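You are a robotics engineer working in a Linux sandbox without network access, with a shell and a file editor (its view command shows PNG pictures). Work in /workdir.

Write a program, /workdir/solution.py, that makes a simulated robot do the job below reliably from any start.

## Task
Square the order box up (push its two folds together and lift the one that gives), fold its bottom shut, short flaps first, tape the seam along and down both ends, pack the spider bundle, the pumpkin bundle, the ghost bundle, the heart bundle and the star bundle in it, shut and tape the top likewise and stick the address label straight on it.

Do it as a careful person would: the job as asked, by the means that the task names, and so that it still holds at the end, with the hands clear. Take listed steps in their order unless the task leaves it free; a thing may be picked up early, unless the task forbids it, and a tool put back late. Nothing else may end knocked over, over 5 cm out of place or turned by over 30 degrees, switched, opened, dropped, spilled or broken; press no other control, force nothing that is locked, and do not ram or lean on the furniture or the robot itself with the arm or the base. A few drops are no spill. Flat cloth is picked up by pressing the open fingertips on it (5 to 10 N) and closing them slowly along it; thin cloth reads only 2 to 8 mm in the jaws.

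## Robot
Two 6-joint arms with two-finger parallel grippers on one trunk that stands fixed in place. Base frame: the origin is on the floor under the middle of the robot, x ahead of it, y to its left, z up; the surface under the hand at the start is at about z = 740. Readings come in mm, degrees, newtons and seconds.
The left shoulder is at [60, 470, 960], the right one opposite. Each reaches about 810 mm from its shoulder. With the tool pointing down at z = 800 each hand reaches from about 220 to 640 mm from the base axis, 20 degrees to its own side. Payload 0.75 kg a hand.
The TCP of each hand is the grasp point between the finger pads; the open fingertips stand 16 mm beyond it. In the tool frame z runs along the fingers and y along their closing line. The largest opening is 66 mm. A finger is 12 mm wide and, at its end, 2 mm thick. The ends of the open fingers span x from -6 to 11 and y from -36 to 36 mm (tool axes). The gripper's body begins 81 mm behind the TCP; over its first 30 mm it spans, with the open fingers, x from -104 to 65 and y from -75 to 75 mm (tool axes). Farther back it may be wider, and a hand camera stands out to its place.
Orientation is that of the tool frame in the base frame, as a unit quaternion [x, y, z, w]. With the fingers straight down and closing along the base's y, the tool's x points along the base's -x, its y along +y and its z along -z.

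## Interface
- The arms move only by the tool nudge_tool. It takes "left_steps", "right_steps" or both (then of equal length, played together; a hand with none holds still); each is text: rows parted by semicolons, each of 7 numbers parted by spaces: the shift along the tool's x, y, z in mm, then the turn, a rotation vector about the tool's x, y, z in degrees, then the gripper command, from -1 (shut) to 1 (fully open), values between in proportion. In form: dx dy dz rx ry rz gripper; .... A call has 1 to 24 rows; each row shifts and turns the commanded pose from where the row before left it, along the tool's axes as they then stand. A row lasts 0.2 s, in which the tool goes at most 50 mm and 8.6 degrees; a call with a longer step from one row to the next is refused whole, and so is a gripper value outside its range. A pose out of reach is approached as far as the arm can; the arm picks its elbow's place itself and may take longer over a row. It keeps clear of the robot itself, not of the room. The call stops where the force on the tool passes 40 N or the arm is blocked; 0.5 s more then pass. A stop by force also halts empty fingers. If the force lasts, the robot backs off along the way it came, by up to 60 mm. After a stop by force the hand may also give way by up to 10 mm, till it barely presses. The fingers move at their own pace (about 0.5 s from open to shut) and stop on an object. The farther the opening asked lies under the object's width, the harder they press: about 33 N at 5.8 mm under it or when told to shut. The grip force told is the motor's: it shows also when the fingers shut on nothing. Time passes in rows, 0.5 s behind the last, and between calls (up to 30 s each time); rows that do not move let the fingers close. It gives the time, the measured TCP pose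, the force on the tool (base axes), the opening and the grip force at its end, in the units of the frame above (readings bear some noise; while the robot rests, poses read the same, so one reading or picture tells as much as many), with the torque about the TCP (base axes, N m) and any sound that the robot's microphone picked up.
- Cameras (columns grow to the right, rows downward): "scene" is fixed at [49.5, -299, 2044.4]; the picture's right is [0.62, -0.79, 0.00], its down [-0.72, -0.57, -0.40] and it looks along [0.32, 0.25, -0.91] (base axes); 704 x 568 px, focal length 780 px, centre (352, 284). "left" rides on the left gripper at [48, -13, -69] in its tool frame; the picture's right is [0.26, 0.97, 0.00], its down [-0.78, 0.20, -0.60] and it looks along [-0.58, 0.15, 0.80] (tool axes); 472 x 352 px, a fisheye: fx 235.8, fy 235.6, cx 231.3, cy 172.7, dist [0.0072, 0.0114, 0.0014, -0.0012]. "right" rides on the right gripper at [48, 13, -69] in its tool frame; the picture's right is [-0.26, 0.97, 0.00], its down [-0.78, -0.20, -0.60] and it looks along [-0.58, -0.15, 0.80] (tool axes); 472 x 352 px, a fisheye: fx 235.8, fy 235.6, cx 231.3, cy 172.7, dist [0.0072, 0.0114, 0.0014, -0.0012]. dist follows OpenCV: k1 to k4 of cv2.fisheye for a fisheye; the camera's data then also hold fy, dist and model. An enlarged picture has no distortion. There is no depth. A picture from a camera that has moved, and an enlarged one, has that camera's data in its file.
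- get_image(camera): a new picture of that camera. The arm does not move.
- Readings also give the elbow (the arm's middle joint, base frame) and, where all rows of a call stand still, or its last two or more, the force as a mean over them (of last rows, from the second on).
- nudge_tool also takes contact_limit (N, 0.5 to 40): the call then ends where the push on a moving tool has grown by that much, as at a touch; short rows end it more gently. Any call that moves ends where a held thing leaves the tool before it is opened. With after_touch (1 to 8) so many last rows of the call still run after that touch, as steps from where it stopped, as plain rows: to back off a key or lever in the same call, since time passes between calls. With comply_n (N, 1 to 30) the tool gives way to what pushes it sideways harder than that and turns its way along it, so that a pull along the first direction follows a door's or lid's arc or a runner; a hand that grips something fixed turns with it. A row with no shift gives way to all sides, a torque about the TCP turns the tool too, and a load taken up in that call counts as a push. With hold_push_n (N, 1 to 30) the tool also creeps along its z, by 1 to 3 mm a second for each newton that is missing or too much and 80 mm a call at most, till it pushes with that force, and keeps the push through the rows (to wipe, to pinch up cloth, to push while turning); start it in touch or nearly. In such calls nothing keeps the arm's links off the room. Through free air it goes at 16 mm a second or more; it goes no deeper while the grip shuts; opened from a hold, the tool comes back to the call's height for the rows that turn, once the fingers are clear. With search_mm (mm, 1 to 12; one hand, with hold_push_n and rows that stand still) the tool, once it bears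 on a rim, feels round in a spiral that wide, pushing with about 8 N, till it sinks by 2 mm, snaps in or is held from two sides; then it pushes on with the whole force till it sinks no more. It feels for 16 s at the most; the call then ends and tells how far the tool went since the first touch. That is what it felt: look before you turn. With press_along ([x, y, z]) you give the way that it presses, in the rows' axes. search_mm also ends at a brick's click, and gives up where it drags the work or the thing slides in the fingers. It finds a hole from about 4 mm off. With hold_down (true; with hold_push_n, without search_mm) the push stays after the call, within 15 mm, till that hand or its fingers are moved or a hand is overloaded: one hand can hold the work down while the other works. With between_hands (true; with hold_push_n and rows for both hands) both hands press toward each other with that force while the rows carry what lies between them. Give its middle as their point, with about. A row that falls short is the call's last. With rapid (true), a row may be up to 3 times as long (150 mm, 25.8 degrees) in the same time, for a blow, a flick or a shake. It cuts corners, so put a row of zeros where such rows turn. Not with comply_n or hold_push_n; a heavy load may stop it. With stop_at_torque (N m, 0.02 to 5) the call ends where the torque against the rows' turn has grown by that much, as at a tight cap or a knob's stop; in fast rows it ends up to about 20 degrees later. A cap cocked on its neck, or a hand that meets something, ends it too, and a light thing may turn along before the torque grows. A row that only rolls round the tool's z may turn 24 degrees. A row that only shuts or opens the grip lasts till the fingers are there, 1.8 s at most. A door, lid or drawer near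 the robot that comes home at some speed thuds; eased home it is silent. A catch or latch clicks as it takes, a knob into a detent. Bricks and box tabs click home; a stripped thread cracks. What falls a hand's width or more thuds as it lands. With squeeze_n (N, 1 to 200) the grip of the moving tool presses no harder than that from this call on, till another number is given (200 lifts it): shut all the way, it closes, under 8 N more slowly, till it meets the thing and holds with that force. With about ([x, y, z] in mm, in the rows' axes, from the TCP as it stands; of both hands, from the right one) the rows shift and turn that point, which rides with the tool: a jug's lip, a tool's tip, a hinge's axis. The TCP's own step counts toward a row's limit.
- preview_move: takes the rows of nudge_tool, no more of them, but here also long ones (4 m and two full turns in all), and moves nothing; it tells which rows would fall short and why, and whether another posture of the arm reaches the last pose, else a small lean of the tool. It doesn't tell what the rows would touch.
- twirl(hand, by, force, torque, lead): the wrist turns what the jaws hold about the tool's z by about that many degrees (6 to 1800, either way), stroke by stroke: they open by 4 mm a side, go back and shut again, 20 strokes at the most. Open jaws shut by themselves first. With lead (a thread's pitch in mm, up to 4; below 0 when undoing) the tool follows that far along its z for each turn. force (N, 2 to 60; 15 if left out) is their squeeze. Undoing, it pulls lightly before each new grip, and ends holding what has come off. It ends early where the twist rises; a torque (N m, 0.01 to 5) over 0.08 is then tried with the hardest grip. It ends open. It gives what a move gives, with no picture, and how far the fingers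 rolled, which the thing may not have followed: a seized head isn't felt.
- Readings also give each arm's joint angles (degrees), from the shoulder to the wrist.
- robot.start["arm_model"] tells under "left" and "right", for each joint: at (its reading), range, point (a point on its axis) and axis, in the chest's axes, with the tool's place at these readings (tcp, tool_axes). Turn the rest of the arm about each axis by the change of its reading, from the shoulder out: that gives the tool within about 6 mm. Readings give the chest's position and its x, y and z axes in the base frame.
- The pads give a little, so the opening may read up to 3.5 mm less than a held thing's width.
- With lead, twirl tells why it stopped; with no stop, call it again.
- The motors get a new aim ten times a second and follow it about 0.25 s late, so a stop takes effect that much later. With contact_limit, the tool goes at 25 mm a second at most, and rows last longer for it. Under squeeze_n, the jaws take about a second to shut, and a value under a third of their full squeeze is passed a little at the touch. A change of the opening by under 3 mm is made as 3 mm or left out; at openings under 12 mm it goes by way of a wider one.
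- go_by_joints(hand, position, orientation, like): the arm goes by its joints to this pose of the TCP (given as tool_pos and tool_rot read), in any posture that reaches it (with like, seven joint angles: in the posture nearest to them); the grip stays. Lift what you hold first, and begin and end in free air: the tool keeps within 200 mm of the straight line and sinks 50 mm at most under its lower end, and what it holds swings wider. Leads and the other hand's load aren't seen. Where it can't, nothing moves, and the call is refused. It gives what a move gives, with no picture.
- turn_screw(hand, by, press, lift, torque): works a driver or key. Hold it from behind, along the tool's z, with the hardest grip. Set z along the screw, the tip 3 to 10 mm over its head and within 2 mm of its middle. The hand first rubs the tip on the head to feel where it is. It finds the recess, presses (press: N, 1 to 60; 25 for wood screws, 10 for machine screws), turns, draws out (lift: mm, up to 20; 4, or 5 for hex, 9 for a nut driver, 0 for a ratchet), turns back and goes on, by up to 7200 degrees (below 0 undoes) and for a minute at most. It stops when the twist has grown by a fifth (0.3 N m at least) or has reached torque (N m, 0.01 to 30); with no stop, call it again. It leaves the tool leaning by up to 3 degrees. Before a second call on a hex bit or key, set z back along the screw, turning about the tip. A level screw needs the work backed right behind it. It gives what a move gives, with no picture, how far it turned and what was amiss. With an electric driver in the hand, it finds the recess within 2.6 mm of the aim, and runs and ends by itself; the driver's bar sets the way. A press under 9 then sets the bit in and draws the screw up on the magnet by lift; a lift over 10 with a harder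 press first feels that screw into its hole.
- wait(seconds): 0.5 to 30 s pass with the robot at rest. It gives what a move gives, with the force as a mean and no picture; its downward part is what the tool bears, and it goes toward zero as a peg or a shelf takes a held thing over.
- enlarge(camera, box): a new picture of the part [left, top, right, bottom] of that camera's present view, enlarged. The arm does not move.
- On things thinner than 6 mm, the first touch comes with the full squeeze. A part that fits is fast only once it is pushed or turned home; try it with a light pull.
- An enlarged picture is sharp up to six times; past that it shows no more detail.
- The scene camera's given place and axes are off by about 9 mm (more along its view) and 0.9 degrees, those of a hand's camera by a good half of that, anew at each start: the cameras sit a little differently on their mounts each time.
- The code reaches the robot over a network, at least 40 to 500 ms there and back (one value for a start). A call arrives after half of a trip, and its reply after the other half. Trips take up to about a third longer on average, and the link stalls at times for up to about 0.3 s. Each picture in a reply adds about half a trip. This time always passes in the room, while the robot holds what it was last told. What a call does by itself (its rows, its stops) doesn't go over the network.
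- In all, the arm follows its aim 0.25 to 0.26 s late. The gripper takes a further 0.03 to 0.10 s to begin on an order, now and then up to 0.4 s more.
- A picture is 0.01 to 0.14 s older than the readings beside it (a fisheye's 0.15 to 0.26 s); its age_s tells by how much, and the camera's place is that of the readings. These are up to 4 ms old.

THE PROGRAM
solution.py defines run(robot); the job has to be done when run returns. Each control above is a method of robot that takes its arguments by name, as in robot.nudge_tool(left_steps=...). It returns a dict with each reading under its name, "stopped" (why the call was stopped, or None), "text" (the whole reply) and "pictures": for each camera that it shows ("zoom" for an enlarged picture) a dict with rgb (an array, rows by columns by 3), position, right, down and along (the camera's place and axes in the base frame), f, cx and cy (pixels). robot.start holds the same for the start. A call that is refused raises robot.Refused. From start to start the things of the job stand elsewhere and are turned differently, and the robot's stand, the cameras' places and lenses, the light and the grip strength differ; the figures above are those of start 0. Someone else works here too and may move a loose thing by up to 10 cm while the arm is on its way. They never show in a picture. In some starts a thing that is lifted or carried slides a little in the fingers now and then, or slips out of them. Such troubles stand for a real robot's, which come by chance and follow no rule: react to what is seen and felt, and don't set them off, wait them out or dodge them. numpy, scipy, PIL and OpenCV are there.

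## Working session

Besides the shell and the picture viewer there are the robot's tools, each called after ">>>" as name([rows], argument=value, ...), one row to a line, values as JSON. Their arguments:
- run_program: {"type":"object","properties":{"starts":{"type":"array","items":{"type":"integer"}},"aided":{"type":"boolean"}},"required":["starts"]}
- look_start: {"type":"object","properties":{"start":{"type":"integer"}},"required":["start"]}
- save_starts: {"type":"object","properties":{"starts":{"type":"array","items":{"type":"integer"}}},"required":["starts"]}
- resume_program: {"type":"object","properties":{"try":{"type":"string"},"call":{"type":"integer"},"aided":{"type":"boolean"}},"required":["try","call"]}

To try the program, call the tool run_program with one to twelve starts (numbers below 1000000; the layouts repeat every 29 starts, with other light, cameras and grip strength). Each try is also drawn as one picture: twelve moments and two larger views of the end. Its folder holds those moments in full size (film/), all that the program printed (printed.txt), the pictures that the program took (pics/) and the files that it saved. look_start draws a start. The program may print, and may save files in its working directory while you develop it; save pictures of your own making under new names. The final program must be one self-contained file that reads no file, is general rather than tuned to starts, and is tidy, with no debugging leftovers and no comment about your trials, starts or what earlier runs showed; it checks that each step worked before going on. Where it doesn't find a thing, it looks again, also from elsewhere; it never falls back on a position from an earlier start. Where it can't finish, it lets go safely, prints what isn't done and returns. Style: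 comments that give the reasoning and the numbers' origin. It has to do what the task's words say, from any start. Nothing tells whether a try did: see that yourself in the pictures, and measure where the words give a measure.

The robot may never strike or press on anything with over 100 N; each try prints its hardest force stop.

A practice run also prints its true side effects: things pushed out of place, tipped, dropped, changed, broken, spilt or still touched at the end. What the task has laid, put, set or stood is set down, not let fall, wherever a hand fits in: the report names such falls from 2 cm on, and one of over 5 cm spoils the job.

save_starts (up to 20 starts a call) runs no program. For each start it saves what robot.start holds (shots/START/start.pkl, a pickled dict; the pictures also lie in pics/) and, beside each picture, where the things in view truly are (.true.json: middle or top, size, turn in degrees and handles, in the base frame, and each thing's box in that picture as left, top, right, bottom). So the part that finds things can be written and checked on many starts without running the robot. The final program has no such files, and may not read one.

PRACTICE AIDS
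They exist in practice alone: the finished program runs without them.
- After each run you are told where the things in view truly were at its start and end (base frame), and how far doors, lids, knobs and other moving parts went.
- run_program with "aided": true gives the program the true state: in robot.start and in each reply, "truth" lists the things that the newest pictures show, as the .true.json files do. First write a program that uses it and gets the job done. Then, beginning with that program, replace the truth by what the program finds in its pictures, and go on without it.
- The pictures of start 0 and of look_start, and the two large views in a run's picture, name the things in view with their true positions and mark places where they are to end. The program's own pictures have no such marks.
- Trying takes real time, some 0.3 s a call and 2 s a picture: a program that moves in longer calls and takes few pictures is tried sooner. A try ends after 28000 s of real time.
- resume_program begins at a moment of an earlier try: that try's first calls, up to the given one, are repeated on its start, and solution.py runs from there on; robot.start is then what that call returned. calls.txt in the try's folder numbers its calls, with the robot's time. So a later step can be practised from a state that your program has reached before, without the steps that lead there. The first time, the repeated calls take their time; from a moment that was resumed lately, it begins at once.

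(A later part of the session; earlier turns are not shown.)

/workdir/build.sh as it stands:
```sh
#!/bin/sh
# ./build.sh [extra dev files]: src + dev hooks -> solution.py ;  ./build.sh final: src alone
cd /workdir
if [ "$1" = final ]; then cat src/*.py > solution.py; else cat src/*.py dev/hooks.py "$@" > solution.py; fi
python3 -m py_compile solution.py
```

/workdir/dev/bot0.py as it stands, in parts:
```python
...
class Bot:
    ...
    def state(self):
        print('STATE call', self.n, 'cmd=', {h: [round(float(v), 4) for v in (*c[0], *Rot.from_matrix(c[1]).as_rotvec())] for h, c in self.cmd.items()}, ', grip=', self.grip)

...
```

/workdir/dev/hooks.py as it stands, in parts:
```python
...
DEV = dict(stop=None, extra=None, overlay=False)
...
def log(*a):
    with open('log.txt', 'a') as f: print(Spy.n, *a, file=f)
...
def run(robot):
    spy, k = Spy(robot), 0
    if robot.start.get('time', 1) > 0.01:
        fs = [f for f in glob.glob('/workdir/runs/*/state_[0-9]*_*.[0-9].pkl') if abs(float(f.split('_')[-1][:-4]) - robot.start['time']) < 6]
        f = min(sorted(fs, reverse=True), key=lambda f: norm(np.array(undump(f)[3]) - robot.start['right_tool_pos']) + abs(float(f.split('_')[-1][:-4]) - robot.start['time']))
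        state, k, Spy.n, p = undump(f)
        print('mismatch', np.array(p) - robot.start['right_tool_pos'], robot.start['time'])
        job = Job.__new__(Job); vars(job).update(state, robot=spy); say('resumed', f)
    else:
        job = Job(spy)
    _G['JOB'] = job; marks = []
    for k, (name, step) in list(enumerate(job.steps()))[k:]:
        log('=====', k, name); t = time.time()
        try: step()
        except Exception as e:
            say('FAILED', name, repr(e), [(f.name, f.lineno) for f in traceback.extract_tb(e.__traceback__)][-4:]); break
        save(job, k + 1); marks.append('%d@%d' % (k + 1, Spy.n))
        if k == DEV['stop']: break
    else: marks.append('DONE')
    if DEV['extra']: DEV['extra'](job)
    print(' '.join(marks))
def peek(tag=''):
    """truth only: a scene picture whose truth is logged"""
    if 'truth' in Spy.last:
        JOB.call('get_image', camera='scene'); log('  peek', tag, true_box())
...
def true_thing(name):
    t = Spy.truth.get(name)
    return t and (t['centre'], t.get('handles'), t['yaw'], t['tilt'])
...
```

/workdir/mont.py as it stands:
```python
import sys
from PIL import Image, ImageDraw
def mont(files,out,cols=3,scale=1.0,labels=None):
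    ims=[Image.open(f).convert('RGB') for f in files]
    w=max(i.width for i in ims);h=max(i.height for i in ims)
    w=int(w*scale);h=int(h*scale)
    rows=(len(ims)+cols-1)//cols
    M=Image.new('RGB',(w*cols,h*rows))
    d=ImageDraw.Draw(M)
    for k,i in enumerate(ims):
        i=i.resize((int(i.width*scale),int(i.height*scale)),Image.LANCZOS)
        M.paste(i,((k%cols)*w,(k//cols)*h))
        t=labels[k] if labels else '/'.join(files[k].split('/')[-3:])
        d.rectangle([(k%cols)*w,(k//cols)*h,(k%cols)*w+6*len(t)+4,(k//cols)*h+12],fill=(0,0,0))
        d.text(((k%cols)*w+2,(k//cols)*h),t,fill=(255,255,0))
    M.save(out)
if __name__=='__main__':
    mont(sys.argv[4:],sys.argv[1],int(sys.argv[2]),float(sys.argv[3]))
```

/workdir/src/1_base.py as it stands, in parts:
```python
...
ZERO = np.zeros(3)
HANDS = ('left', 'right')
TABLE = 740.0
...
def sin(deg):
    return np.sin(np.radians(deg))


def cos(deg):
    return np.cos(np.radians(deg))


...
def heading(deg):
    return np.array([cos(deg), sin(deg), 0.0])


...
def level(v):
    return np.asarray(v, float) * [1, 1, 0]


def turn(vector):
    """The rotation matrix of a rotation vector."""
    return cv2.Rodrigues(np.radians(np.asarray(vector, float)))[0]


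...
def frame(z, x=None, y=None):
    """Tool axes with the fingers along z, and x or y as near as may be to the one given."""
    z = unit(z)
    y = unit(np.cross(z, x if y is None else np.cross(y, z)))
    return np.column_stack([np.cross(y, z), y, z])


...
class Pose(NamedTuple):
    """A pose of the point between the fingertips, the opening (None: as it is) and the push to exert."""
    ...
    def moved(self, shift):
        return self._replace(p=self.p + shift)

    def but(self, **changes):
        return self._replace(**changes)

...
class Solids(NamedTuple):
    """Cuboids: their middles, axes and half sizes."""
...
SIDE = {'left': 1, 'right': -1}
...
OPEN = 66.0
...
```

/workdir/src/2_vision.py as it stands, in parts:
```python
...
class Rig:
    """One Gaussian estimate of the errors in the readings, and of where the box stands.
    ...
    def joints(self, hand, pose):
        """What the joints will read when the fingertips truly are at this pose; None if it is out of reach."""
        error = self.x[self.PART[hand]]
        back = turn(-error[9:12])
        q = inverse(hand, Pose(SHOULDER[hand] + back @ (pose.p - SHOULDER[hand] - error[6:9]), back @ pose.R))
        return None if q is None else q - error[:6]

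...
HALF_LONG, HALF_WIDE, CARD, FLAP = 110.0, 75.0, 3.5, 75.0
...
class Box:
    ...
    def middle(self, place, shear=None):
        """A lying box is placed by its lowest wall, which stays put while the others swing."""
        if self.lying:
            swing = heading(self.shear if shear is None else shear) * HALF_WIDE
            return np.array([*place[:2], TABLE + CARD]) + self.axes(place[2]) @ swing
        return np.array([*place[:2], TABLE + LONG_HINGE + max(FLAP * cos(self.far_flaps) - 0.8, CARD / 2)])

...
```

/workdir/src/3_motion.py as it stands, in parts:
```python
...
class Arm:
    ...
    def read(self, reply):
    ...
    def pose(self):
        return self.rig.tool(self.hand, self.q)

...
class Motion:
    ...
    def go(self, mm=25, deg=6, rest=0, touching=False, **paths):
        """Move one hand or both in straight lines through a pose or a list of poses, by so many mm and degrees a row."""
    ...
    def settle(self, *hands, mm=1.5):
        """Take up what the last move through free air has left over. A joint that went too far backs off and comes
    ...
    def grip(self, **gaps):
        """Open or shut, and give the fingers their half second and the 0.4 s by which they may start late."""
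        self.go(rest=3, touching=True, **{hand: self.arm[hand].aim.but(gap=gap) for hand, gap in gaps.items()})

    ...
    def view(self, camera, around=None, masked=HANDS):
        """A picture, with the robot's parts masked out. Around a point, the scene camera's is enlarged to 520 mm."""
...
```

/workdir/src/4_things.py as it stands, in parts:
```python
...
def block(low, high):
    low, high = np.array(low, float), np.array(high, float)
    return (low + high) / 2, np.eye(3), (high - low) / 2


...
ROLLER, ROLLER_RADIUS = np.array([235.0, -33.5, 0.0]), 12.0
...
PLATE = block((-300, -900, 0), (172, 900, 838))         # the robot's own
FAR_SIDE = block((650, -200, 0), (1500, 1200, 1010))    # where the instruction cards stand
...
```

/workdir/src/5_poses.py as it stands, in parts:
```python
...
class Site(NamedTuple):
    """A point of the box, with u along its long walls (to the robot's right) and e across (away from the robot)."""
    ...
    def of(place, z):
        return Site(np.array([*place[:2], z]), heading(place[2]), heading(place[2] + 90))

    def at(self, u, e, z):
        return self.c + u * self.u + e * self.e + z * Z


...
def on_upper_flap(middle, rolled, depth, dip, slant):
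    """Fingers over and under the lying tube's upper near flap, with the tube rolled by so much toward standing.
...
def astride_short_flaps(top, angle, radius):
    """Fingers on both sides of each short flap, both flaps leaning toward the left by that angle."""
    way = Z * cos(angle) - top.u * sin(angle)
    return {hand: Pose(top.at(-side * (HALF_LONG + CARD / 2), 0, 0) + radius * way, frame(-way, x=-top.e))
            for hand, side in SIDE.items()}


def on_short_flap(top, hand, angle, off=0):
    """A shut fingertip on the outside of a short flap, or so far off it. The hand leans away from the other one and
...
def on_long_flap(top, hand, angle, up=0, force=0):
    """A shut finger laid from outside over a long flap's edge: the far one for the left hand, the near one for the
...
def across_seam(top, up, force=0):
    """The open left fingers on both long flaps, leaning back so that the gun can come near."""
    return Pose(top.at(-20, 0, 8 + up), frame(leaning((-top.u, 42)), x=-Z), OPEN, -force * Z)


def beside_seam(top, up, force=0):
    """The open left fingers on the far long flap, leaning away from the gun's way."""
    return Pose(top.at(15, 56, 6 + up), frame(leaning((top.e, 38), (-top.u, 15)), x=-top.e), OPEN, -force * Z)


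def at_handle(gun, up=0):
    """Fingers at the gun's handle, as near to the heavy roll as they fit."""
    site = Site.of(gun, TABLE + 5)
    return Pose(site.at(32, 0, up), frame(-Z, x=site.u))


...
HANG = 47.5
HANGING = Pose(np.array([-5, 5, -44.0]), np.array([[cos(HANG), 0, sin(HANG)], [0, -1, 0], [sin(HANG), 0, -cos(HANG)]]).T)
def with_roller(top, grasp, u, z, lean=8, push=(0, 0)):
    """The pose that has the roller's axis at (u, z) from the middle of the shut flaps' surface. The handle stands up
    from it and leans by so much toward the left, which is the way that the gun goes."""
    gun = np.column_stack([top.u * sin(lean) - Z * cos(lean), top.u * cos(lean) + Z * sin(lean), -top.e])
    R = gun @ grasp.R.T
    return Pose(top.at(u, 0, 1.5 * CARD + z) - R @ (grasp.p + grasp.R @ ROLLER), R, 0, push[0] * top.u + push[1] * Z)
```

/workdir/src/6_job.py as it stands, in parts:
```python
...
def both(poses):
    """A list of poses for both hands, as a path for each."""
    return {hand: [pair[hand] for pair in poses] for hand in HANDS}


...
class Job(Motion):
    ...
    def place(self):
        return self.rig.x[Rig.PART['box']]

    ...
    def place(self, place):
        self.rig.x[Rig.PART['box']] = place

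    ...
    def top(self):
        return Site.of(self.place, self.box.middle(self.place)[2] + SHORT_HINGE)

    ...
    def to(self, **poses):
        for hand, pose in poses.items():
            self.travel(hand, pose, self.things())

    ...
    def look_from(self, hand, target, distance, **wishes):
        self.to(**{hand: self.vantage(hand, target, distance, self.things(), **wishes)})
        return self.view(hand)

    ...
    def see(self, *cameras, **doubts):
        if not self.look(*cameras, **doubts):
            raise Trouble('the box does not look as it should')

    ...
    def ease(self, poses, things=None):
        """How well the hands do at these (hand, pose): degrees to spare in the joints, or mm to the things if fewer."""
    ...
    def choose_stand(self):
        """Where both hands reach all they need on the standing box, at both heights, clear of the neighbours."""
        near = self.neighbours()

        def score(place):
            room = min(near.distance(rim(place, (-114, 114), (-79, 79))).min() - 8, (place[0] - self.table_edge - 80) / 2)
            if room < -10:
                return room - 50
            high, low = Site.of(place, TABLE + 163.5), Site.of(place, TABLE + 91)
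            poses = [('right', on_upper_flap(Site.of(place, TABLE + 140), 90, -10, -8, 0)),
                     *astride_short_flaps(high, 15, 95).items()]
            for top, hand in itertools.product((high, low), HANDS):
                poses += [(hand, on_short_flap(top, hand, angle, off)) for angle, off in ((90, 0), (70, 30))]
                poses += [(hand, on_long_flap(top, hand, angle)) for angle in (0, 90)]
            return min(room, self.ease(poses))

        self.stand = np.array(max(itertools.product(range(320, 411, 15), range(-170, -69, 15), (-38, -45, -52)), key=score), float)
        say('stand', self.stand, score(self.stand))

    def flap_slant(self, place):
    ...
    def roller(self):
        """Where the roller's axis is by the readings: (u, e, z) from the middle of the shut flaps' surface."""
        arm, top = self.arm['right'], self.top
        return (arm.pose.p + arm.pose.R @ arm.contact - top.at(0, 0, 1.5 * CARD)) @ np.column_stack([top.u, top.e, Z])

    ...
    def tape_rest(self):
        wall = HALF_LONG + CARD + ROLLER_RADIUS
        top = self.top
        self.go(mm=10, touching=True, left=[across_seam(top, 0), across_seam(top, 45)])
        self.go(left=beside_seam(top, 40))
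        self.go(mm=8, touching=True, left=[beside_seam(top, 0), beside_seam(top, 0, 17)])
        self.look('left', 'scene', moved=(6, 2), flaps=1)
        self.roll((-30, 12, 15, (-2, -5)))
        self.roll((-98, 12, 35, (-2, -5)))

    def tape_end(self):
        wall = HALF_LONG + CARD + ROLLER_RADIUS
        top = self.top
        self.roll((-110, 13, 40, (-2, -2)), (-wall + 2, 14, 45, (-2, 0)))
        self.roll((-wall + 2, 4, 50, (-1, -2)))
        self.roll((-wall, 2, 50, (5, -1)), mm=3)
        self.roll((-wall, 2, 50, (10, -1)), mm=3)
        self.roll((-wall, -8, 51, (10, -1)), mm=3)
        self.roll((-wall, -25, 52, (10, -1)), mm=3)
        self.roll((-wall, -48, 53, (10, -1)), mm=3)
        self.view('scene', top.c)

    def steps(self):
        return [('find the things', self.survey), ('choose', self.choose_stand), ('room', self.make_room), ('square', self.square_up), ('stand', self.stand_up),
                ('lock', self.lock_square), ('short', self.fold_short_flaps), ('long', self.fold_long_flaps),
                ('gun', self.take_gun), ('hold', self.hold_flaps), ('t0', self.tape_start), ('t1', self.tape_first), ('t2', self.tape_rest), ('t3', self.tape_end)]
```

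View /workdir/v/a.png

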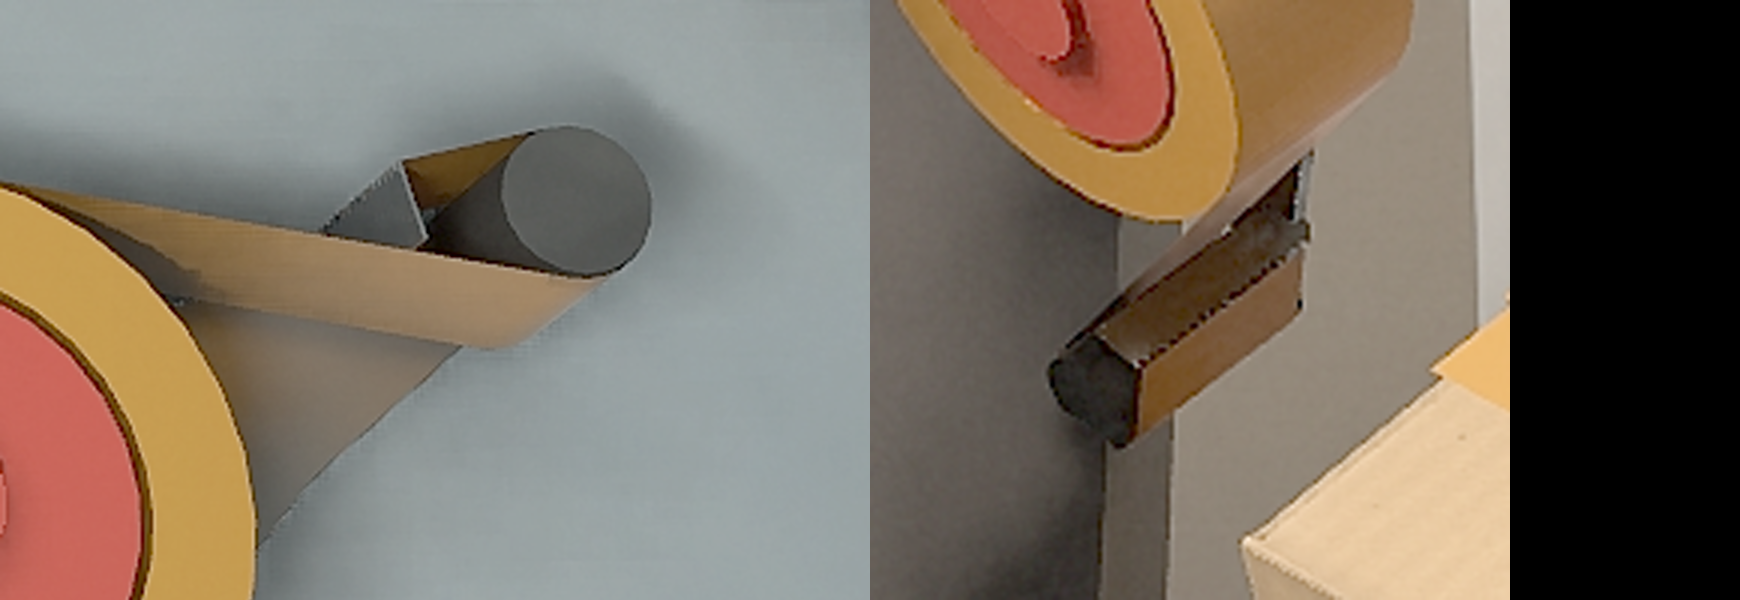

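```bash
cd /workdir && python3 - <<'E'
import cv2, numpy as np
ims=[]
for f in ('052_start12/pics/277_zoom','053_start12/pics/284_zoom','054_start12/pics/284_zoom'):
    p=cv2.imread('runs/'+f+'.png')[60:330,60:360]
    ims.append(cv2.resize((255*(p/255.)**0.6).astype(np.uint8),None,fx=1.7,fy=1.7,interpolation=cv2.INTER_CUBIC))
cv2.imwrite('v/a.png',np.hstack(ims))
E
```

```text
(no output)
```

View /workdir/v/a.png

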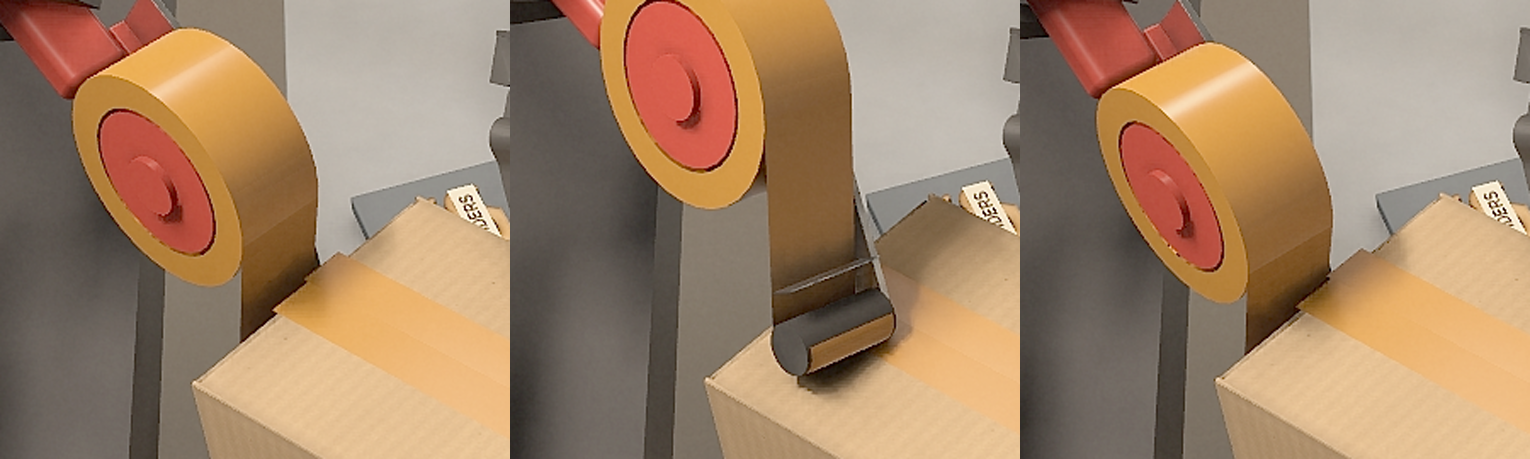

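```bash
cd /workdir && cat > dev/q6.py <<'E'
exec(open('/workdir/dev/off.py').read())
job=state('/workdir/runs/050_start12/state_210*'); job.rig=Rig()
plate=Solids.of([PLATE])
def groups(place):
    high, low = Site.of(place, TABLE + 163.5), Site.of(place, TABLE + 91)
    G={}
    G['up']=[('right', on_upper_flap(Site.of(place, TABLE + 140), 90, -10, -8, 0))]
    G['as']=list(astride_short_flaps(high, 15, 95).items())
    G['sh']=[(hand, on_short_flap(top, hand, angle, off)) for angle, off in ((90, 0), (70, 30)) for top in (high,low) for hand in HANDS]
    G['lo']=[(hand, on_long_flap(top, hand, angle)) for angle in (0,90) for top in (high,low) for hand in HANDS]
    G['far']=[('right',with_roller(top,HANGING,u,z,8)) for top in (high,low) for u,z in ((150,30),(145,-60))]
    G['ac']=[('left',across_seam(top,up)) for top in (high,low) for up in (0,60)]
    G['be']=[('left',beside_seam(top,up)) for top in (high,low) for up in (0,30)]
    return G
def maxlean(place):
    best=0
    for l in range(45,90,3):
        P=[('right',with_roller(Site.of(place, TABLE + h),HANGING,u,z,l-d)) for h in (163.5,91) for u,z,d in ((-132,-5,0),(-132,-55,0))]
        if job.ease(P,plate)>3: best=l
        else: break
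    return best
for yaw in (-15,-25,-35,-45):
    print('yaw',yaw)
    for x in (340,370,400,430):
        row=[]
        for y in (-70,-100,-130,-160):
            G=groups((x,y,yaw)); E={k:job.ease(v,plate) for k,v in G.items()}; k=min(E,key=E.get)
            row.append('%3s %4.0f l%2d'%(k,E[k],maxlean((x,y,yaw))))
        print(x,' | '.join(row))
E
python3 dev/q6.py
```

```text
yaw -15
340  lo   -3 l69 |  sh  -50 l69 |  as  -50 l69 |  as  -50 l69
370  up  -50 l69 |  sh  -50 l69 |  as  -50 l69 |  as  -50 l69
400  up  -50 l69 |  up  -50 l69 |  as  -50 l69 |  as  -50 l69
430  up  -50 l69 |  up  -50 l69 |  up  -50 l69 |  as  -50 l69
yaw -25
340  lo    8 l69 |  lo    7 l69 |  sh  -50 l69 |  as  -50 l69
370  up  -50 l69 |  sh    5 l69 |  sh  -50 l69 |  as  -50 l69
400  up  -50 l69 |  up  -50 l69 |  sh  -50 l69 |  as  -50 l69
430  up  -50 l69 |  up  -50 l69 |  up  -50 l69 |  as  -50 l69
yaw -35
340  up    9 l69 |  lo   18 l69 |  sh    6 l69 |  sh  -50 l69
370  up  -50 l69 |  up   14 l69 |  sh  -50 l69 |  sh  -50 l69
400  up  -50 l69 |  up  -50 l69 |  sh  -50 l69 |  as  -50 l69
430  up  -50 l69 |  up  -50 l69 |  up  -50 l69 |  as  -50 l69
yaw -45
340  up   10 l 0 |  be   14 l51 |  be  -50 l69 |  sh  -50 l69
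370  up  -50 l 0 |  be  -50 l54 |  be  -50 l69 |  sh  -50 l69
400  up  -50 l 0 |  up  -50 l54 |  be  -50 l69 |  sh  -50 l69
430  up  -50 l 0 |  up  -50 l54 |  up  -50 l69 |  sh  -50 l69
```

```bash
cd /workdir
python3 - <<'E'
s=open('src/5_poses.py').read()
s=s.replace('''    return Pose(top.at(15, 56, 6 + up)''','''    return Pose(top.at(-10, 56, 6 + up)''')
s=s.rstrip('\n')+'''


def laying_gun(gun, hang):
    """The hand on its arc about the gun's nose, which rests on the table while the gun swings back to level."""
    reach = ROLLER[0] - 32
    return at_handle(gun, reach * sin(hang)).moved(reach * (1 - cos(hang)) * heading(gun[2]))


def at_end_walls(middle, rolled, out=0, force=0):
    """Open fingertips against both end walls, with the box rolled by so much about its length. The hands swing
    about their fingertips meanwhile, so that they slope down to the box before the half turn and after it."""
    roll, slope = turn(rolled * middle.u), 40 * cos(rolled) + 5
    return {hand: Pose(middle.at(-side * (HALF_LONG + CARD + 3 + out), 0, 0),
                       roll @ frame(side * middle.u * cos(slope) - Z * sin(slope), x=Z), OPEN, side * force * middle.u)
            for hand, side in SIDE.items()}


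'''
open('src/5_poses.py','w').write(s)
E
cat > dev/q7.py <<'E'
exec(open('/workdir/dev/off.py').read())
job=state('/workdir/runs/050_start12/state_210*'); job.rig=Rig()
room=Solids.of([PLATE,FAR_SIDE,block((172, -1200, 0), (1500, 1200, TABLE))])
def rep(tag,place,z,r):
    P=at_end_walls(Site.of(place,z),r)
    print(tag,place,z,r,' | '.join('%s %s %.0f'%(h[0],None if job.rig.joints(h,p) is None else job.rig.joints(h,p).round(),job.ease([(h,p)],room)) for h,p in P.items()))
rep('start',(355,-100,-35),861,0)
rep('start',(340,-85,-38),861,0)
for pl in ((390,-100,-75),(390,-100,-90)):
  for sg in (1,-1):
    for r in (0,45,90,135,180): rep('air',pl,915,sg*r)
rep('end',(380,-230,-75),788,180);rep('end',(380,-230,-75),788,-180)
E
python3 dev/q7.py
```

```text
start (355, -100, -35) 861 0 l [ 80.  27. 102. -64.  34. -85.] 28 | r [23. 51. 56. 37. 99. 55.] 19
start (340, -85, -38) 861 0 l [ 80.  23. 109. -69.  30. -81.] 24 | r [24. 47. 65. 39. 93. 55.] 23
air (390, -100, -75) 915 0 l [ 50.  18. 104.  49.  23. 115.] 17 | r [ 15.  20. 101.  50.  68.  67.] 50
air (390, -100, -75) 915 45 l [  61.   19.  120. -159.   27.  -65.] 16 | r [ 11.  16. 124.  90.  60.  -7.] 54
air (390, -100, -75) 915 90 l [ 48.  32. 122. 156.  66. -80.] 19 | r [  6.  37. 108.  87.  92. -55.] 33
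air (390, -100, -75) 915 135 l [ 39.  28. 110. 108.  53. -91.] 42 | r [ 10.  39.  87.  64.  97. -84.] 29
air (390, -100, -75) 915 180 l [  48.   18.  111.   92.   21. -108.] 15 | r [  12.   23.  103.   59.   73. -122.] 47
air (390, -100, -75) 915 0 l [ 50.  18. 104.  49.  23. 115.] 17 | r [ 15.  20. 101.  50.  68.  67.] 50
air (390, -100, -75) 915 -45 l [ 38.  29. 102.  89.  54. 105.] 41 | r [ 12.  40.  80.  56. 100. 101.] 26
air (390, -100, -75) 915 -90 l [ 43.  33. 118. 139.  67. 108.] 36 | r [  7.  42.  98.  80.  98. 129.] 28
air (390, -100, -75) 915 -135 l [ 56.  21. 123. 177.  38. 135.] -2 | r [  8.  23. 119.  88.  71. 172.] 3
air (390, -100, -75) 915 -180 l [  48.   18.  111.   92.   21. -108.] 15 | r [  12.   23.  103.   59.   73. -122.] 47
air (390, -100, -90) 915 0 l [42. 25. 93. 52. 41. 98.] 35 | r [ 17.   9. 118.  57.  54.  71.] 48
air (390, -100, -90) 915 45 l [ 48.  21. 116. 145.  28. -25.] 22 | r [ 17.   7. 141. 114.  49. -18.] 37
air (390, -100, -90) 915 90 l [ 37.  37. 110. 127.  68. -64.] 33 | r [  7.  29. 128. 101.  85. -68.] 41
air (390, -100, -90) 915 135 l [ 33.  38.  91.  87.  67. -78.] 32 | r [  8.  28. 110.  73.  84. -91.] 42
air (390, -100, -90) 915 180 l [  40.   25.   99.   74.   41. -103.] 35 | r [  13.   11.  121.   70.   58. -123.] 52
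air (390, -100, -90) 915 0 l [42. 25. 93. 52. 41. 98.] 35 | r [ 17.   9. 118.  57.  54.  71.] 48
air (390, -100, -90) 915 -45 l [ 33.  40.  81.  74.  72. 114.] 30 | r [ 10.  28. 103.  63.  86.  97.] 40
air (390, -100, -90) 915 -90 l [ 34.  40. 102. 114.  72. 124.] 30 | r [  6.  32. 120.  91.  89. 118.] 37
air (390, -100, -90) 915 -135 l [ 43.  25. 116. 134.  42. 161.] 14 | r [ 12.  14. 137. 107.  62. 162.] 13
air (390, -100, -90) 915 -180 l [  40.   25.   99.   74.   41. -103.] 35 | r [  13.   11.  121.   70.   58. -123.] 52
end (380, -230, -75) 788 180 l [  60.   48.   85.  118.   14. -128.] 8 | r [  -6.   38.  108.   53.   72. -147.] 28
end (380, -230, -75) 788 -180 l [  60.   48.   85.  118.   14. -128.] 8 | r [  -6.   38.  108.   53.   72. -147.] 28
```

```bash
cd /workdir && python3 - <<'E'
s=open('src/5_poses.py').read()
a=s.index('def at_end_walls')
s=s[:a]+'''def at_end_walls(middle, rolled, out=0, force=0):
    """Open fingertips against both end walls, with the box rolled by so much about its length. The hands swing
    about their fingertips meanwhile, so that they slope down to the box before the half turn and after it."""
    roll, slope = turn(rolled * middle.u), 48 * cos(rolled)
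    return {hand: Pose(middle.at(-side * (HALF_LONG + CARD + 3 + out), 0, 0) - 10 * roll @ Z,
                       roll @ frame(side * middle.u * cos(slope) - Z * sin(slope), x=Z), OPEN, side * force * middle.u)
            for hand, side in SIDE.items()}


'''
open('src/5_poses.py','w').write(s)
E
cat > dev/q7.py <<'E'
exec(open('/workdir/dev/off.py').read())
job=state('/workdir/runs/050_start12/state_210*'); job.rig=Rig()
room=Solids.of([PLATE,FAR_SIDE,block((172, -1200, 0), (1500, 1200, TABLE))])
def rep(tag,place,z,r):
    P=at_end_walls(Site.of(place,z),r)
    print(tag,np.round(place),round(z),r,' | '.join('%s %s %.0f'%(h[0],None if job.rig.joints(h,p) is None else job.rig.joints(h,p).round(),job.ease([(h,p)],room)) for h,p in P.items()))
A,B,C=np.array((355,-100,-35.)),np.array((390,-130,-90.)),np.array((380,-240,-80.))
for t in (0,.25,.5,.75): rep('start',A+(B-A)*t,861+54*min(1,4*t),0)
for r in range(0,181,15): rep('air',B,915,r)
for t in (.5,1): rep('down',B+(C-B)*t,915-127*t,180)
for t in (.25,.5,.75,1): rep('back',C+(A-C)*t,788,180)
E
python3 dev/q7.py
```

```text
start [ 355. -100.  -35.] 861 0 l [ 79.  28. 101. -59.  33. -90.] 27 | r [23. 50. 58. 35. 96. 54.] 20
start [ 364. -108.  -49.] 915 0 l [  71.   18.  104.  -41.   23. -125.] 17 | r [19. 35. 75. 38. 89. 60.] 35
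start [ 372. -115.  -62.] 915 0 l [ 61.  18. 105.   3.  15. 177.] -2 | r [16. 26. 92. 42. 77. 63.] 44
start [ 381. -122.  -76.] 915 0 l [ 53.  22.  98.  39.  25. 126.] 19 | r [ 14.  17. 107.  47.  66.  66.] 53
air [ 390. -130.  -90.] 915 0 l [ 46.  30.  85.  45.  42. 108.] 36 | r [ 13.   8. 120.  53.  55.  71.] 49
air [ 390. -130.  -90.] 915 15 l [49. 26. 94. 47. 25. 96.] 19 | r [ 14.   3. 128.  65.  43.  50.] 37
air [ 390. -130.  -90.] 915 30 l [ 51.  24. 103.  94.  13.  40.] 7 | r [ 13.   3. 136.  90.  41.  16.] 35
air [ 390. -130.  -90.] 915 45 l [ 50.  25. 110. 147.  25. -26.] 19 | r [ 10.   8. 141. 108.  52. -18.] 37
air [ 390. -130.  -90.] 915 60 l [ 47.  30. 112. 149.  44. -43.] 26 | r [  6.  17. 140. 110.  69. -40.] 38
air [ 390. -130.  -90.] 915 75 l [ 43.  36. 108. 137.  58. -52.] 34 | r [  2.  26. 133. 102.  82. -54.] 44
air [ 390. -130.  -90.] 915 90 l [ 38.  41. 100. 121.  67. -57.] 29 | r [  1.  32. 122.  91.  89. -64.] 37
air [ 390. -130.  -90.] 915 105 l [ 35.  44.  89. 104.  71. -59.] 26 | r [  2.  33. 112.  80.  93. -71.] 33
air [ 390. -130.  -90.] 915 120 l [ 35.  45.  79.  87.  72. -60.] 25 | r [  4.  32. 105.  69.  93. -77.] 33
air [ 390. -130.  -90.] 915 135 l [ 36.  43.  72.  72.  71. -60.] 27 | r [  6.  28. 102.  60.  89. -83.] 37
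air [ 390. -130.  -90.] 915 150 l [ 38.  40.  71.  60.  67. -62.] 30 | r [  9.  21. 103.  53.  81. -89.] 45
air [ 390. -130.  -90.] 915 165 l [ 42.  34.  75.  49.  58. -65.] 36 | r [ 11.  13. 109.  49.  70. -96.] 56
air [ 390. -130.  -90.] 915 180 l [ 46.  28.  84.  42.  44. -69.] 38 | r [  13.    6.  118.   51.   57. -106.] 51
down [ 385. -185.  -85.] 852 180 l [ 53.  38.  80.  42.  32. -62.] 26 | r [   4.   15.  120.   51.   59. -124.] 51
down [ 380. -240.  -80.] 788 180 l [ 59.  50.  69.  36.  25. -49.] 19 | r [  -4.   27.  117.   49.   60. -139.] 36
back [ 374. -205.  -69.] 788 180 l [ 63.  42.  85.  20.  11. -24.] 5 | r [   3.   32.  106.   44.   65. -136.] 38
back [ 368. -170.  -58.] 788 180 l [ 68.  38.  95. -50.   9.  58.] 3 | r [  10.   38.   94.   41.   72. -134.] 32
back [ 361. -135.  -46.] 788 180 l [ 74.  35. 100. -71.  19.  91.] 13 | r [  17.   45.   79.   37.   80. -132.] 25
back [ 355. -100.  -35.] 788 180 l [ 79.  34. 101. -70.  30. 103.] -17 | r [  23.   55.   59.   35.   91. -129.] 15
```

```bash
cd /workdir && python3 - <<'E'
s=open('src/5_poses.py').read()
a=s.index('def at_end_walls')
s=s[:a]+'''def at_end_walls(middle, rolled, out=0, force=0):
    """Open fingertips against both end walls, with the box rolled by so much about its length. The hands swing
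    about their fingertips meanwhile, so that they slope down to the box before the half turn and after it."""
    roll, slope = turn(-rolled * middle.u), 45 * cos(rolled) + 5
    return {hand: Pose(middle.at(-side * (HALF_LONG + CARD + 4 + out), 0, 0) - 15 * roll @ Z,
                       roll @ frame(side * middle.u * cos(slope) - Z * sin(slope), x=-Z), OPEN, side * force * middle.u)
            for hand, side in SIDE.items()}


'''
open('src/5_poses.py','w').write(s)
E
cat > dev/q7.py <<'E'
exec(open('/workdir/dev/off.py').read())
job=state('/workdir/runs/050_start12/state_210*'); job.rig=Rig()
room=Solids.of([PLATE,FAR_SIDE,block((172, -1200, 0), (1500, 1200, TABLE))])
def rep(tag,place,z,r):
    P=at_end_walls(Site.of(place,z),r)
    print(tag,np.round(place),round(z),r,' | '.join('%s %s %.0f'%(h[0],None if job.rig.joints(h,p) is None else job.rig.joints(h,p).round(),job.ease([(h,p)],room)) for h,p in P.items()))
A,B,C=np.array((355,-100,-35.)),np.array((390,-130,-98.)),np.array((380,-240,-85.))
for t in (0,.15,.3,.45,.6,.8): rep('start',A+(B-A)*t,861+74*min(1,5*t),0)
for r in (0,30,60,90,120,135,150,165,180): rep('air',B,915,r)
for t in (.5,1): rep('down',B+(C-B)*t,915-127*t,180)
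E
python3 dev/q7.py
```

```text
start [ 355. -100.  -35.] 861 0 l [ 79.  28. 100. -54.  33.  86.] 26 | r [  24.   50.   59.   33.   94. -126.] 20
start [ 360. -104.  -44.] 916 0 l [ 73.  19. 102. -41.  28.  60.] 22 | r [  21.   38.   70.   36.   91. -120.] 32
start [ 366. -109.  -54.] 935 0 l [ 67.  16. 103. -22.  23.  31.] 17 | r [  19.   30.   81.   38.   85. -116.] 40
start [ 371. -114.  -63.] 935 0 l [ 61.  16. 103.   4.  21.  -6.] 15 | r [  17.   23.   92.   41.   77. -114.] 47
start [ 376. -118.  -73.] 935 0 l [ 55.  19.  99.  27.  26. -38.] 20 | r [  15.   17.  102.   43.   69. -111.] 53
start [ 383. -124.  -85.] 935 0 l [ 48.  25.  89.  38.  39. -62.] 33 | r [  15.    8.  114.   47.   59. -106.] 53
air [ 390. -130.  -98.] 915 0 l [ 43.  35.  75.  42.  52. -76.] 35 | r [  16.    3.  127.   54.   46. -103.] 40
air [ 390. -130.  -98.] 915 30 l [ 38.  48.  58.  55.  77. -62.] 22 | r [ 10.  16. 116.  56.  72. -90.] 54
air [ 390. -130.  -98.] 915 60 l [ 34.  52.  65.  79.  82. -54.] 18 | r [  4.  26. 118.  72.  86. -83.] 40
air [ 390. -130.  -98.] 915 90 l [ 36.  45.  90. 106.  74. -48.] 25 | r [  2.  27. 134.  95.  88. -71.] 38
air [ 390. -130.  -98.] 915 120 l [ 41.  32. 106. 125.  53. -28.] 38 | r [  8.  13. 149. 117.  72. -45.] 29
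air [ 390. -130.  -98.] 915 135 l [ 44.  27. 106. 119.  38.  -6.] 32 | r [ 12.   2. 150. 117.  55. -22.] 28
air [ 390. -130.  -98.] 915 150 l [ 44.  25. 101.  93.  30.  33.] 24 | r [ 14.  -4. 145. 101.  43.  11.] 33
air [ 390. -130.  -98.] 915 165 l [43. 27. 91. 65. 37. 72.] 31 | r [ 14.  -4. 137.  78.  43.  45.] 37
air [ 390. -130.  -98.] 915 180 l [41. 32. 80. 56. 51. 93.] 38 | r [ 12.   1. 128.  65.  53.  66.] 47
down [ 385. -185.  -92.] 852 180 l [48. 40. 80. 61. 37. 93.] 30 | r [  0.  13. 127.  63.  59.  47.] 51
down [ 380. -240.  -85.] 788 180 l [55. 50. 73. 65. 25. 97.] 19 | r [ -9.  28. 121.  57.  63.  35.] 42
```

```bash
cd /workdir && python3 - <<'E'
s=open('src/6_job.py').read()
s=s.replace('''                poses += [(hand, on_long_flap(top, hand, angle)) for angle in (0, 90)]
            return min(room, self.ease(poses))
''','''                poses += [(hand, on_long_flap(top, hand, angle)) for angle in (0, 90)]
            for top in (high, low):
                poses += [('right', with_roller(top, HANGING, *point)) for point in ((150, 30), (-135, 0, 66), (-135, -55, 66))]
                poses += [('left', beside_seam(top, 0))]
            return min(room, self.ease(poses))
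''').replace("itertools.product(range(320, 411, 15), range(-170, -69, 15), (-38, -45, -52))","itertools.product(range(320, 411, 15), range(-160, -69, 15), (-28, -35, -42, -49))")
a=s.index("        self.roll((-30, 12, 15, (-2, -5)))"); b=s.index("    def steps(self):")
s=s[:a]+'''        self.roll((-30, 12, 15, (-2, -5)))
        self.roll((-95, 12, 35, (-2, -4)))

    def tape_end(self):
        wall = HALF_LONG + CARD + ROLLER_RADIUS
        top = self.top
        self.roll((-110, 14, 45, (-2, -2)), (-wall + 2, 16, 55, (-2, 0)))
        self.roll((-wall + 2, 6, 65, (-1, -2)))
        self.roll((-wall, 4, 65, (5, -1)), mm=3)
        self.roll((-wall, -15, 65, (6, -1)), mm=3)
        self.roll((-wall, -42, 65, (6, -1)), mm=3)
        self.view('scene', top.c)

    def tape_cut(self):
        wall = HALF_LONG + CARD + ROLLER_RADIUS
        top = self.top
        self.roll((-wall, -40, 50, (4, 0)))
        self.roll((-wall - 2, -40, 40, (4, 0)))
        self.roll((-wall - 6, -40, 32, (4, 0)))
        self.roll((-wall - 30, -40, 30, (-2, 0)))
        self.roll((-wall - 90, 0, 20, (-2, 0)))
        self.roll((-wall - 70, 60, 8))
        self.go(mm=10, left=[beside_seam(top, 0), beside_seam(top, 60)])

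    def put_gun_back(self):
        arm = self.arm['right']
        self.to(right=laying_gun(self.gun, HANG).moved(130 * Z).but(gap=0))
        self.go(mm=10, right=laying_gun(self.gun, HANG).moved(40 * Z))
        self.go(mm=6, touching=True, right=[laying_gun(self.gun, hang) for hang in np.linspace(HANG, 0, 7)])
        peek(); log('gun', self.gun, true_thing('red tape gun'))
        self.grip(right=54)
        arm.load, arm.contact = None, ZERO
        self.go(right=at_handle(self.gun, 130))
        peek(); log('gun', self.gun, true_thing('red tape gun'))
        self.look_from('left', self.top.at(-HALF_LONG, 0, -20), 170, steep=5)

    def turn_over(self):
        """Pinch the box between both hands, and roll it over in the air, where its flaps swing clear of all."""
        def middle(place, z):
            return Site.of(place, z)

        z = self.box.middle(self.place)[2]
        self.to(**{hand: pose.moved(70 * Z) for hand, pose in at_end_walls(middle(self.place, z), 0, 40).items()})
        self.see('left', 'right', 'scene', moved=(6, 2), flaps=1)
        old, high, new = self.place.copy(), np.array([390, -130, -98.0]), np.array([380, -200, -85.0])
        self.go(**at_end_walls(middle(old, z), 0, 15))
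        self.settle(*HANDS)
        self.go(mm=4, touching=True, rest=2, **both([at_end_walls(middle(old, z), 0, 0, force) for force in (0, 13)]))
        peek()
        path = [(old + (high - old) * t, z + (925 - z) * min(1, 3 * t), 0) for t in np.linspace(0, 1, 10)[1:]]
        self.go(mm=10, deg=3, touching=True, **both([at_end_walls(middle(place, up), rolled, 0, 13) for place, up, rolled in path]))
        peek()
        path = [(high, 925, rolled) for rolled in range(10, 181, 10)]
        self.go(mm=10, deg=4, touching=True, **both([at_end_walls(middle(place, up), rolled, 0, 13) for place, up, rolled in path[:9]]))
        peek()
        self.go(mm=10, deg=4, touching=True, **both([at_end_walls(middle(place, up), rolled, 0, 13) for place, up, rolled in path[9:]]))
        peek()
        self.box.far_flaps, self.box.flaps = 90, np.zeros(4)
        z = self.box.middle(new)[2]
        path = [(high + (new - high) * t, 925 + (z + 60 - 925) * t, 180) for t in (0.33, 0.67, 1)] + [(new, z - 3, 180)]
        self.go(mm=8, deg=3, touching=True, **both([at_end_walls(middle(place, up), rolled, 0, 13) for place, up, rolled in path]))
        peek()
        self.go(mm=6, touching=True, **at_end_walls(middle(new, z), 180, 20))
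        self.go(**{hand: pose.moved(150 * Z) for hand, pose in at_end_walls(middle(new, z), 180, 35).items()})
        self.place = new
        self.see('left', 'right', 'scene', moved=(20, 8), flaps=4)

'''+s[b:].replace("('t3', self.tape_end)]","('t3', self.tape_end),\n                ('cut', self.tape_cut), ('back', self.put_gun_back), ('turn', self.turn_over)]")
open('src/6_job.py','w').write(s)
h=open('dev/hooks.py').read()
h=h.replace("_G['JOB'] = job; marks = []","_G['JOB'] = job; marks = []\n    if DEV.get('first'): DEV['first'](job)")
open('dev/hooks.py','w').write(h)
E
cat > dev/s.py <<'E'
DEV['stop']=14
DEV['first']=lambda job: job.choose_stand()
E
./build.sh dev/s.py
```

```text
(no output)
```

>>> resume_program(try="043_start12", call=87, aided=true)

```text
start 12: the program ran to its end; ended at 388 s after 124 calls; force stops 0; side effects: order carton is still touched; order carton back bottom is still touched; tape gun is still touched; picture: runs/055_start12/film.png
truly, at the start (base frame, mm): order box middle [480.0, -113.0, 742.0], turned -96.0 degrees; spider bundle middle [350.0, 157.0, 769.0], turned 104.0 degrees; order box inside top [440.0, -109.0, 818.0], turned -96.0 degrees; pumpkin bundle middle [450.0, 133.0, 769.0], turned 104.0 degrees; ghost bundle middle [428.0, 224.0, 769.0], turned 104.0 degrees; heart bundle middle [543.0, 155.0, 769.0], turned 104.0 degrees; star bundle middle [520.0, 246.0, 769.0], turned 104.0 degrees; address label middle [610.0, -295.0, 815.0], turned -96.0 degrees; order picking board middle [442.0, 179.0, 747.0], turned 104.0 degrees; order box left bottom flap middle [404.0, -70.0, 748.0], turned to 0.0 degrees (shut 90.0, open 0.0); order box front bottom flap middle [396.0, -105.0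, 742.0], turned to 0.0 degrees (shut 90.0, open 0.0); order box left wall middle [483.0, -78.0, 748.0], turned to 2.0 degrees (shut 90.0, open 0.0); order box back bottom flap middle [381.0, -254.0, 751.0], turned to 0.0 degrees (shut 90.0, open 0.0); order box right bottom flap middle [382.0, -289.0, 744.0], turned to -0.0 degrees (shut 90.0, open 0.0); order box back wall middle [465.0, -262.0, 751.0], turned to 178.0 degrees (shut 90.0, open 0.0); order box left top flap middle [563.0, -86.0, 748.0], turned to 0.0 degrees (shut 90.0, open 0.0)
truly, at the end (base frame, mm): order box middle [256.0, -106.0, 861.0], turned -43.0 degrees; spider bundle middle [350.0, 157.0, 769.0], turned 104.0 degrees; order box inside top [308.0, -50.0, 901.0], turned -43.0 degrees; pumpkin bundle middle [450.0, 133.0, 769.0], turned 104.0 degrees; ghost bundle middle [428.0, 224.0, 769.0], turned 104.0 degrees; heart bundle middle [543.0, 155.0, 769.0], turned 104.0 degrees; star bundle middle [520.0, 246.0, 769.0], turned 104.0 degrees; address label middle [610.0, -295.0, 815.0], turned -96.0 degrees; order box back bottom flap middle [333.0, -20.0, 909.0], turned to 86.9 degrees (shut 90.0, open 0.0); order box back wall middle [359.0, 8.0, 861.0], turned to 89.4 degrees (shut 90.0, open 0.0); order box right bottom flap middle [362.0, -100.0, 894.0], turned to 104.6 degrees (shut 90.0, open 0.0); red tape gun middle [349.0, -91.0, 1052.0], turned -65.0 degrees; order box right wall middle [389.0, -125.0, 861.0], turned to 90.6 degrees (shut 90.0, open 0.0); order box front bottom flap middle [269.0, -91.0, 940.0], turned to 30.9 degrees (shut 90.0, open 0.0); order box left bottom flap middle [254.0, 2.0, 904.0], turned to 89.5 degrees (shut 90.0, open 0.0); order box left wall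 middle [226.0, 27.0, 861.0], turned to 90.6 degrees (shut 90.0, open 0.0)
truly, parts that move: order box left bottom flap turns from 90 (shut) to 0 (open) degrees: 0 at the start, -39.5 to 139.2 on the way, 89.5 at the end; order box front bottom flap turns from 90 (shut) to 0 (open) degrees: 0 at the start, 0 to 90.3 on the way, 30.9 at the end; order box left wall turns from 90 (shut) to 0 (open) degrees: 2 at the start, 2 to 92.4 on the way, 90.6 at the end; order box back bottom flap turns from 90 (shut) to 0 (open) degrees: 0 at the start, -2.8 to 90.3 on the way, 86.9 at the end; order box right bottom flap turns from 90 (shut) to 0 (open) degrees: -0 at the start, -0 to 137.9 on the way, 104.6 at the end; order box back wall turns from 90 (shut) to 0 (open) degrees: 178 at the start, 87.6 to 178 on the way, 89.4 at the end; order box left top flap turns from 90 (shut) to 0 (open) degrees: 0 at the start, 0 to 0 on the way, -0 at the end; order box right wall turns from 90 (shut) to 0 (open) degrees: 84.7 at the start, 84.4 to 92.4 on the way, 90.6 at the end
mismatch [ 0.2 -0.1  0.2] 158.4
87 resumed /workdir/runs/043_start12/state_87_158.4.pkl
87 stand [ 365. -100.  -35.] 17.121036760366984
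211 FAILED t2 Stopped('stopped in row 22 (right hand): the arm was blocked; the commanded pose is now the measured one') [('roll', 1469), ('go', 741), ('play', 1623), ('play', 764)]
5@104 6@122 7@138 8@166 9@176 10@184 11@194 12@205
```

```bash
cd /workdir && ./lg 055 200 'zzz' | grep -E 'roll \(|fit|FAIL|STOP|stand |=====' | cut -c1-200
```

```text
87 stand [365. -100. -35.] 17.121036760366984
87 ===== 4 stand
91 fit r+s ok 279 0.91 s1 [384.1 -149.5 -101. ] shear 84 [1. 0. -0. 0.] | true front [382. -149. 742.] yaw -101.0 tilt 0 b=95 l=85 r=85
103 fit s+r ok 235 0.92 s1 [367. -93.5 -35.2] shear 85 [0. -1. 2. 3.] | true front [315. -153. 861.] yaw -35.0 tilt 90 b=96 l=84 r=84
104 ===== 5 lock
110 fit l+r+s ok 340 0.91 s3 [367.2 -93. -35.3] shear 85 [1. -1. 1. 1.] | true front [315. -153. 861.] yaw -35.0 tilt 90 b=96 l=84 r=84
121 fit l+r+s ok 364 0.92 s6 [354.4 -86.8 -34.6] shear 89 [0. 16. -1. -16.] | true front [307. -150. 861.] yaw -34.0 tilt 90 b=92 lb=-17 l=88 rb=17 r=88
122 ===== 6 short
126 fit l+r ok 166 0.98 s2 [354.5 -87.9 -34.5] shear 88 [0. 17. -0. -18.] | true front [307. -150. 861.] yaw -34.0 tilt 90 b=92 lb=-17 l=88 rb=17 r=88
137 fit l+r+s ok 198 0.91 s4 [353.4 -88.8 -35.5] shear 89 [0. 76. -1. 77.] | true front [305. -151. 861.] yaw -35.0 tilt 90 b=92 lb=84 l=88 rb=84 r=88
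138 ===== 7 long
144 fit l+r+s ok 304 0.77 s4 [353.4 -88.5 -35.6] shear 89 [0. 81. -0. 77.] | true front [305. -151. 861.] yaw -35.0 tilt 90 bt=2 b=92 lb=84 l=88 rb=84 r=88
165 fit l+r+s ok 153 0.93 s9 [350.4 -82.8 -39.6] shear 92 [45. 88. 45. 88.] | true front [301. -144. 861.] yaw -39.0 tilt 90 bb=50 b=88 fb=53 lb=88 l=92 rb=88 r=92
166 ===== 8 gun
176 ===== 9 hold
180 fit l+s ok 89 0.93 s4 [350.7 -82.8 -39.6] shear 92 [54. 88. 49. 88.] | true front [301. -144. 861.] yaw -39.0 tilt 90 bb=50 b=88 fb=53 lb=88 rb=88 r=92
183 fit l+s ok 30 0.77 s0 [352.5 -81.7 -39.9] shear 92 [90. 90. 90. 90.] | true front [302. -143. 861.] yaw -39.0 tilt 90 bb=90 fb=90 lb=90 l=92 rb=90 r=92
184 ===== 10 t0
188 gunfit False 80 0.44 [-7.5 -1.4 -8.3 0.7 1.8 -0.6]
191 gunfit False 96 0.34 [0.8 -0.6 1.3 0.2 0.5 -0.1]
194 ===== 11 t1
196 roll (125.5, -60, 8, (-7, 0)) [108. -4.1 -66.4] true [124.2 -5.6 -72.6] boxoff [-1.2 -0.5 0.3] []
198 roll (125.5, -8, 8, (-7, 2)) [105.4 -0.7 -10.5] true [124.4 -1. -15.7] boxoff [-1.8 0.2 0.3] []
200 roll (107.5, 18, 8, (-2, 0)) [102. 0. 15.8] true [111.5 -1.8 10.6] boxoff [-1.8 0.2 0.3] ['rip']
202 roll (103.5, 12, 8, (-2, -5)) [103.9 -5.6 14.6] true [114.5 -10. 8. ] boxoff [-1.8 0.2 0.3] []
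204 roll (55, 12, 8, (-2, -5)) [82.7 -8.7 6.9] true [118.6 -15.2 4.9] boxoff [-1.8 0.2 0.3] []
205 ===== 12 t2
210 fit l+s ok 143 0.77 s3 [311.1 -49.2 -41.9] shear 91 [90. 90. 90. 90.] | true front [258. -108. 861.] yaw -41.0 tilt 90 bb=90 b=90 fb=53 lb=90 l=90 rb=90 r=90
211 STOP stopped in row 22 (right hand): the arm was blocked; the commanded pose is now the measured one
211 FAILED t2 Stopped('stopped in row 22 (right hand): the arm was blocked; the commanded pose is now the measured one') [('roll', 1469), ('go', 741), ('play', 1623), ('play', 764)]
```

```bash
cd /workdir && ./lg 055 200 | grep -E 'roller|take_gun|gun ' | cut -c1-200; python3 mont.py v/a.png 2 1.4 runs/055_start12/fit_188_l.jpg runs/055_start12/fit_191_l.jpg
```

```text
169 take_gun r [389 -484 936] err [-1.3 0.3 1.3] F [4 0 0] w 54 q [-5 -17 133 6 39 167]
170 gun [377.3 -491. 5.2] ([466.0, -465.0, 769.0], [[374.0, -490.0, 769.0]], 5.0, 0)
171 take_gun r [407 -488 798] err [-1.7 0.2 -2.1] F [0 -2 1] w 54 q [-3 16 121 0 43 170]
172 take_gun/settle r [410 -488 799] err [0.5 -0.3 -0.7] F [0 0 1] w 54 q [-3 16 120 0 43 170]
173 take_gun r [409 -487 745] err [0.1 0.8 -0.1] F [0 0 2] w 54 q [-3 25 121 1 34 170]
174 take_gun/grip r [409 -487 743] err [0.3 0.6 -1.5] F [2 -1 11] w 22 q [-3 25 121 1 33 170]
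175 take_gun r [408 -488 851] err [-0.8 0.1 -4.3] F [1 1 -6] w 22 q [-3 10 117 0 53 170]
176 take_gun r [411 -489 1058] err [1.5 -1.3 -6.8] F [-1 -1 -7] w 22 q [-3 -2 89 0 92 170]
189 roller [101.7 -6.2 40.9] true [102.2 -9.7 36.9] boxoff [-1.2 -0.5 0.3]
192 roller [99.2 -1.2 23.4] true [99.3 -3.6 19.4] boxoff [-1.2 -0.5 0.3]
```

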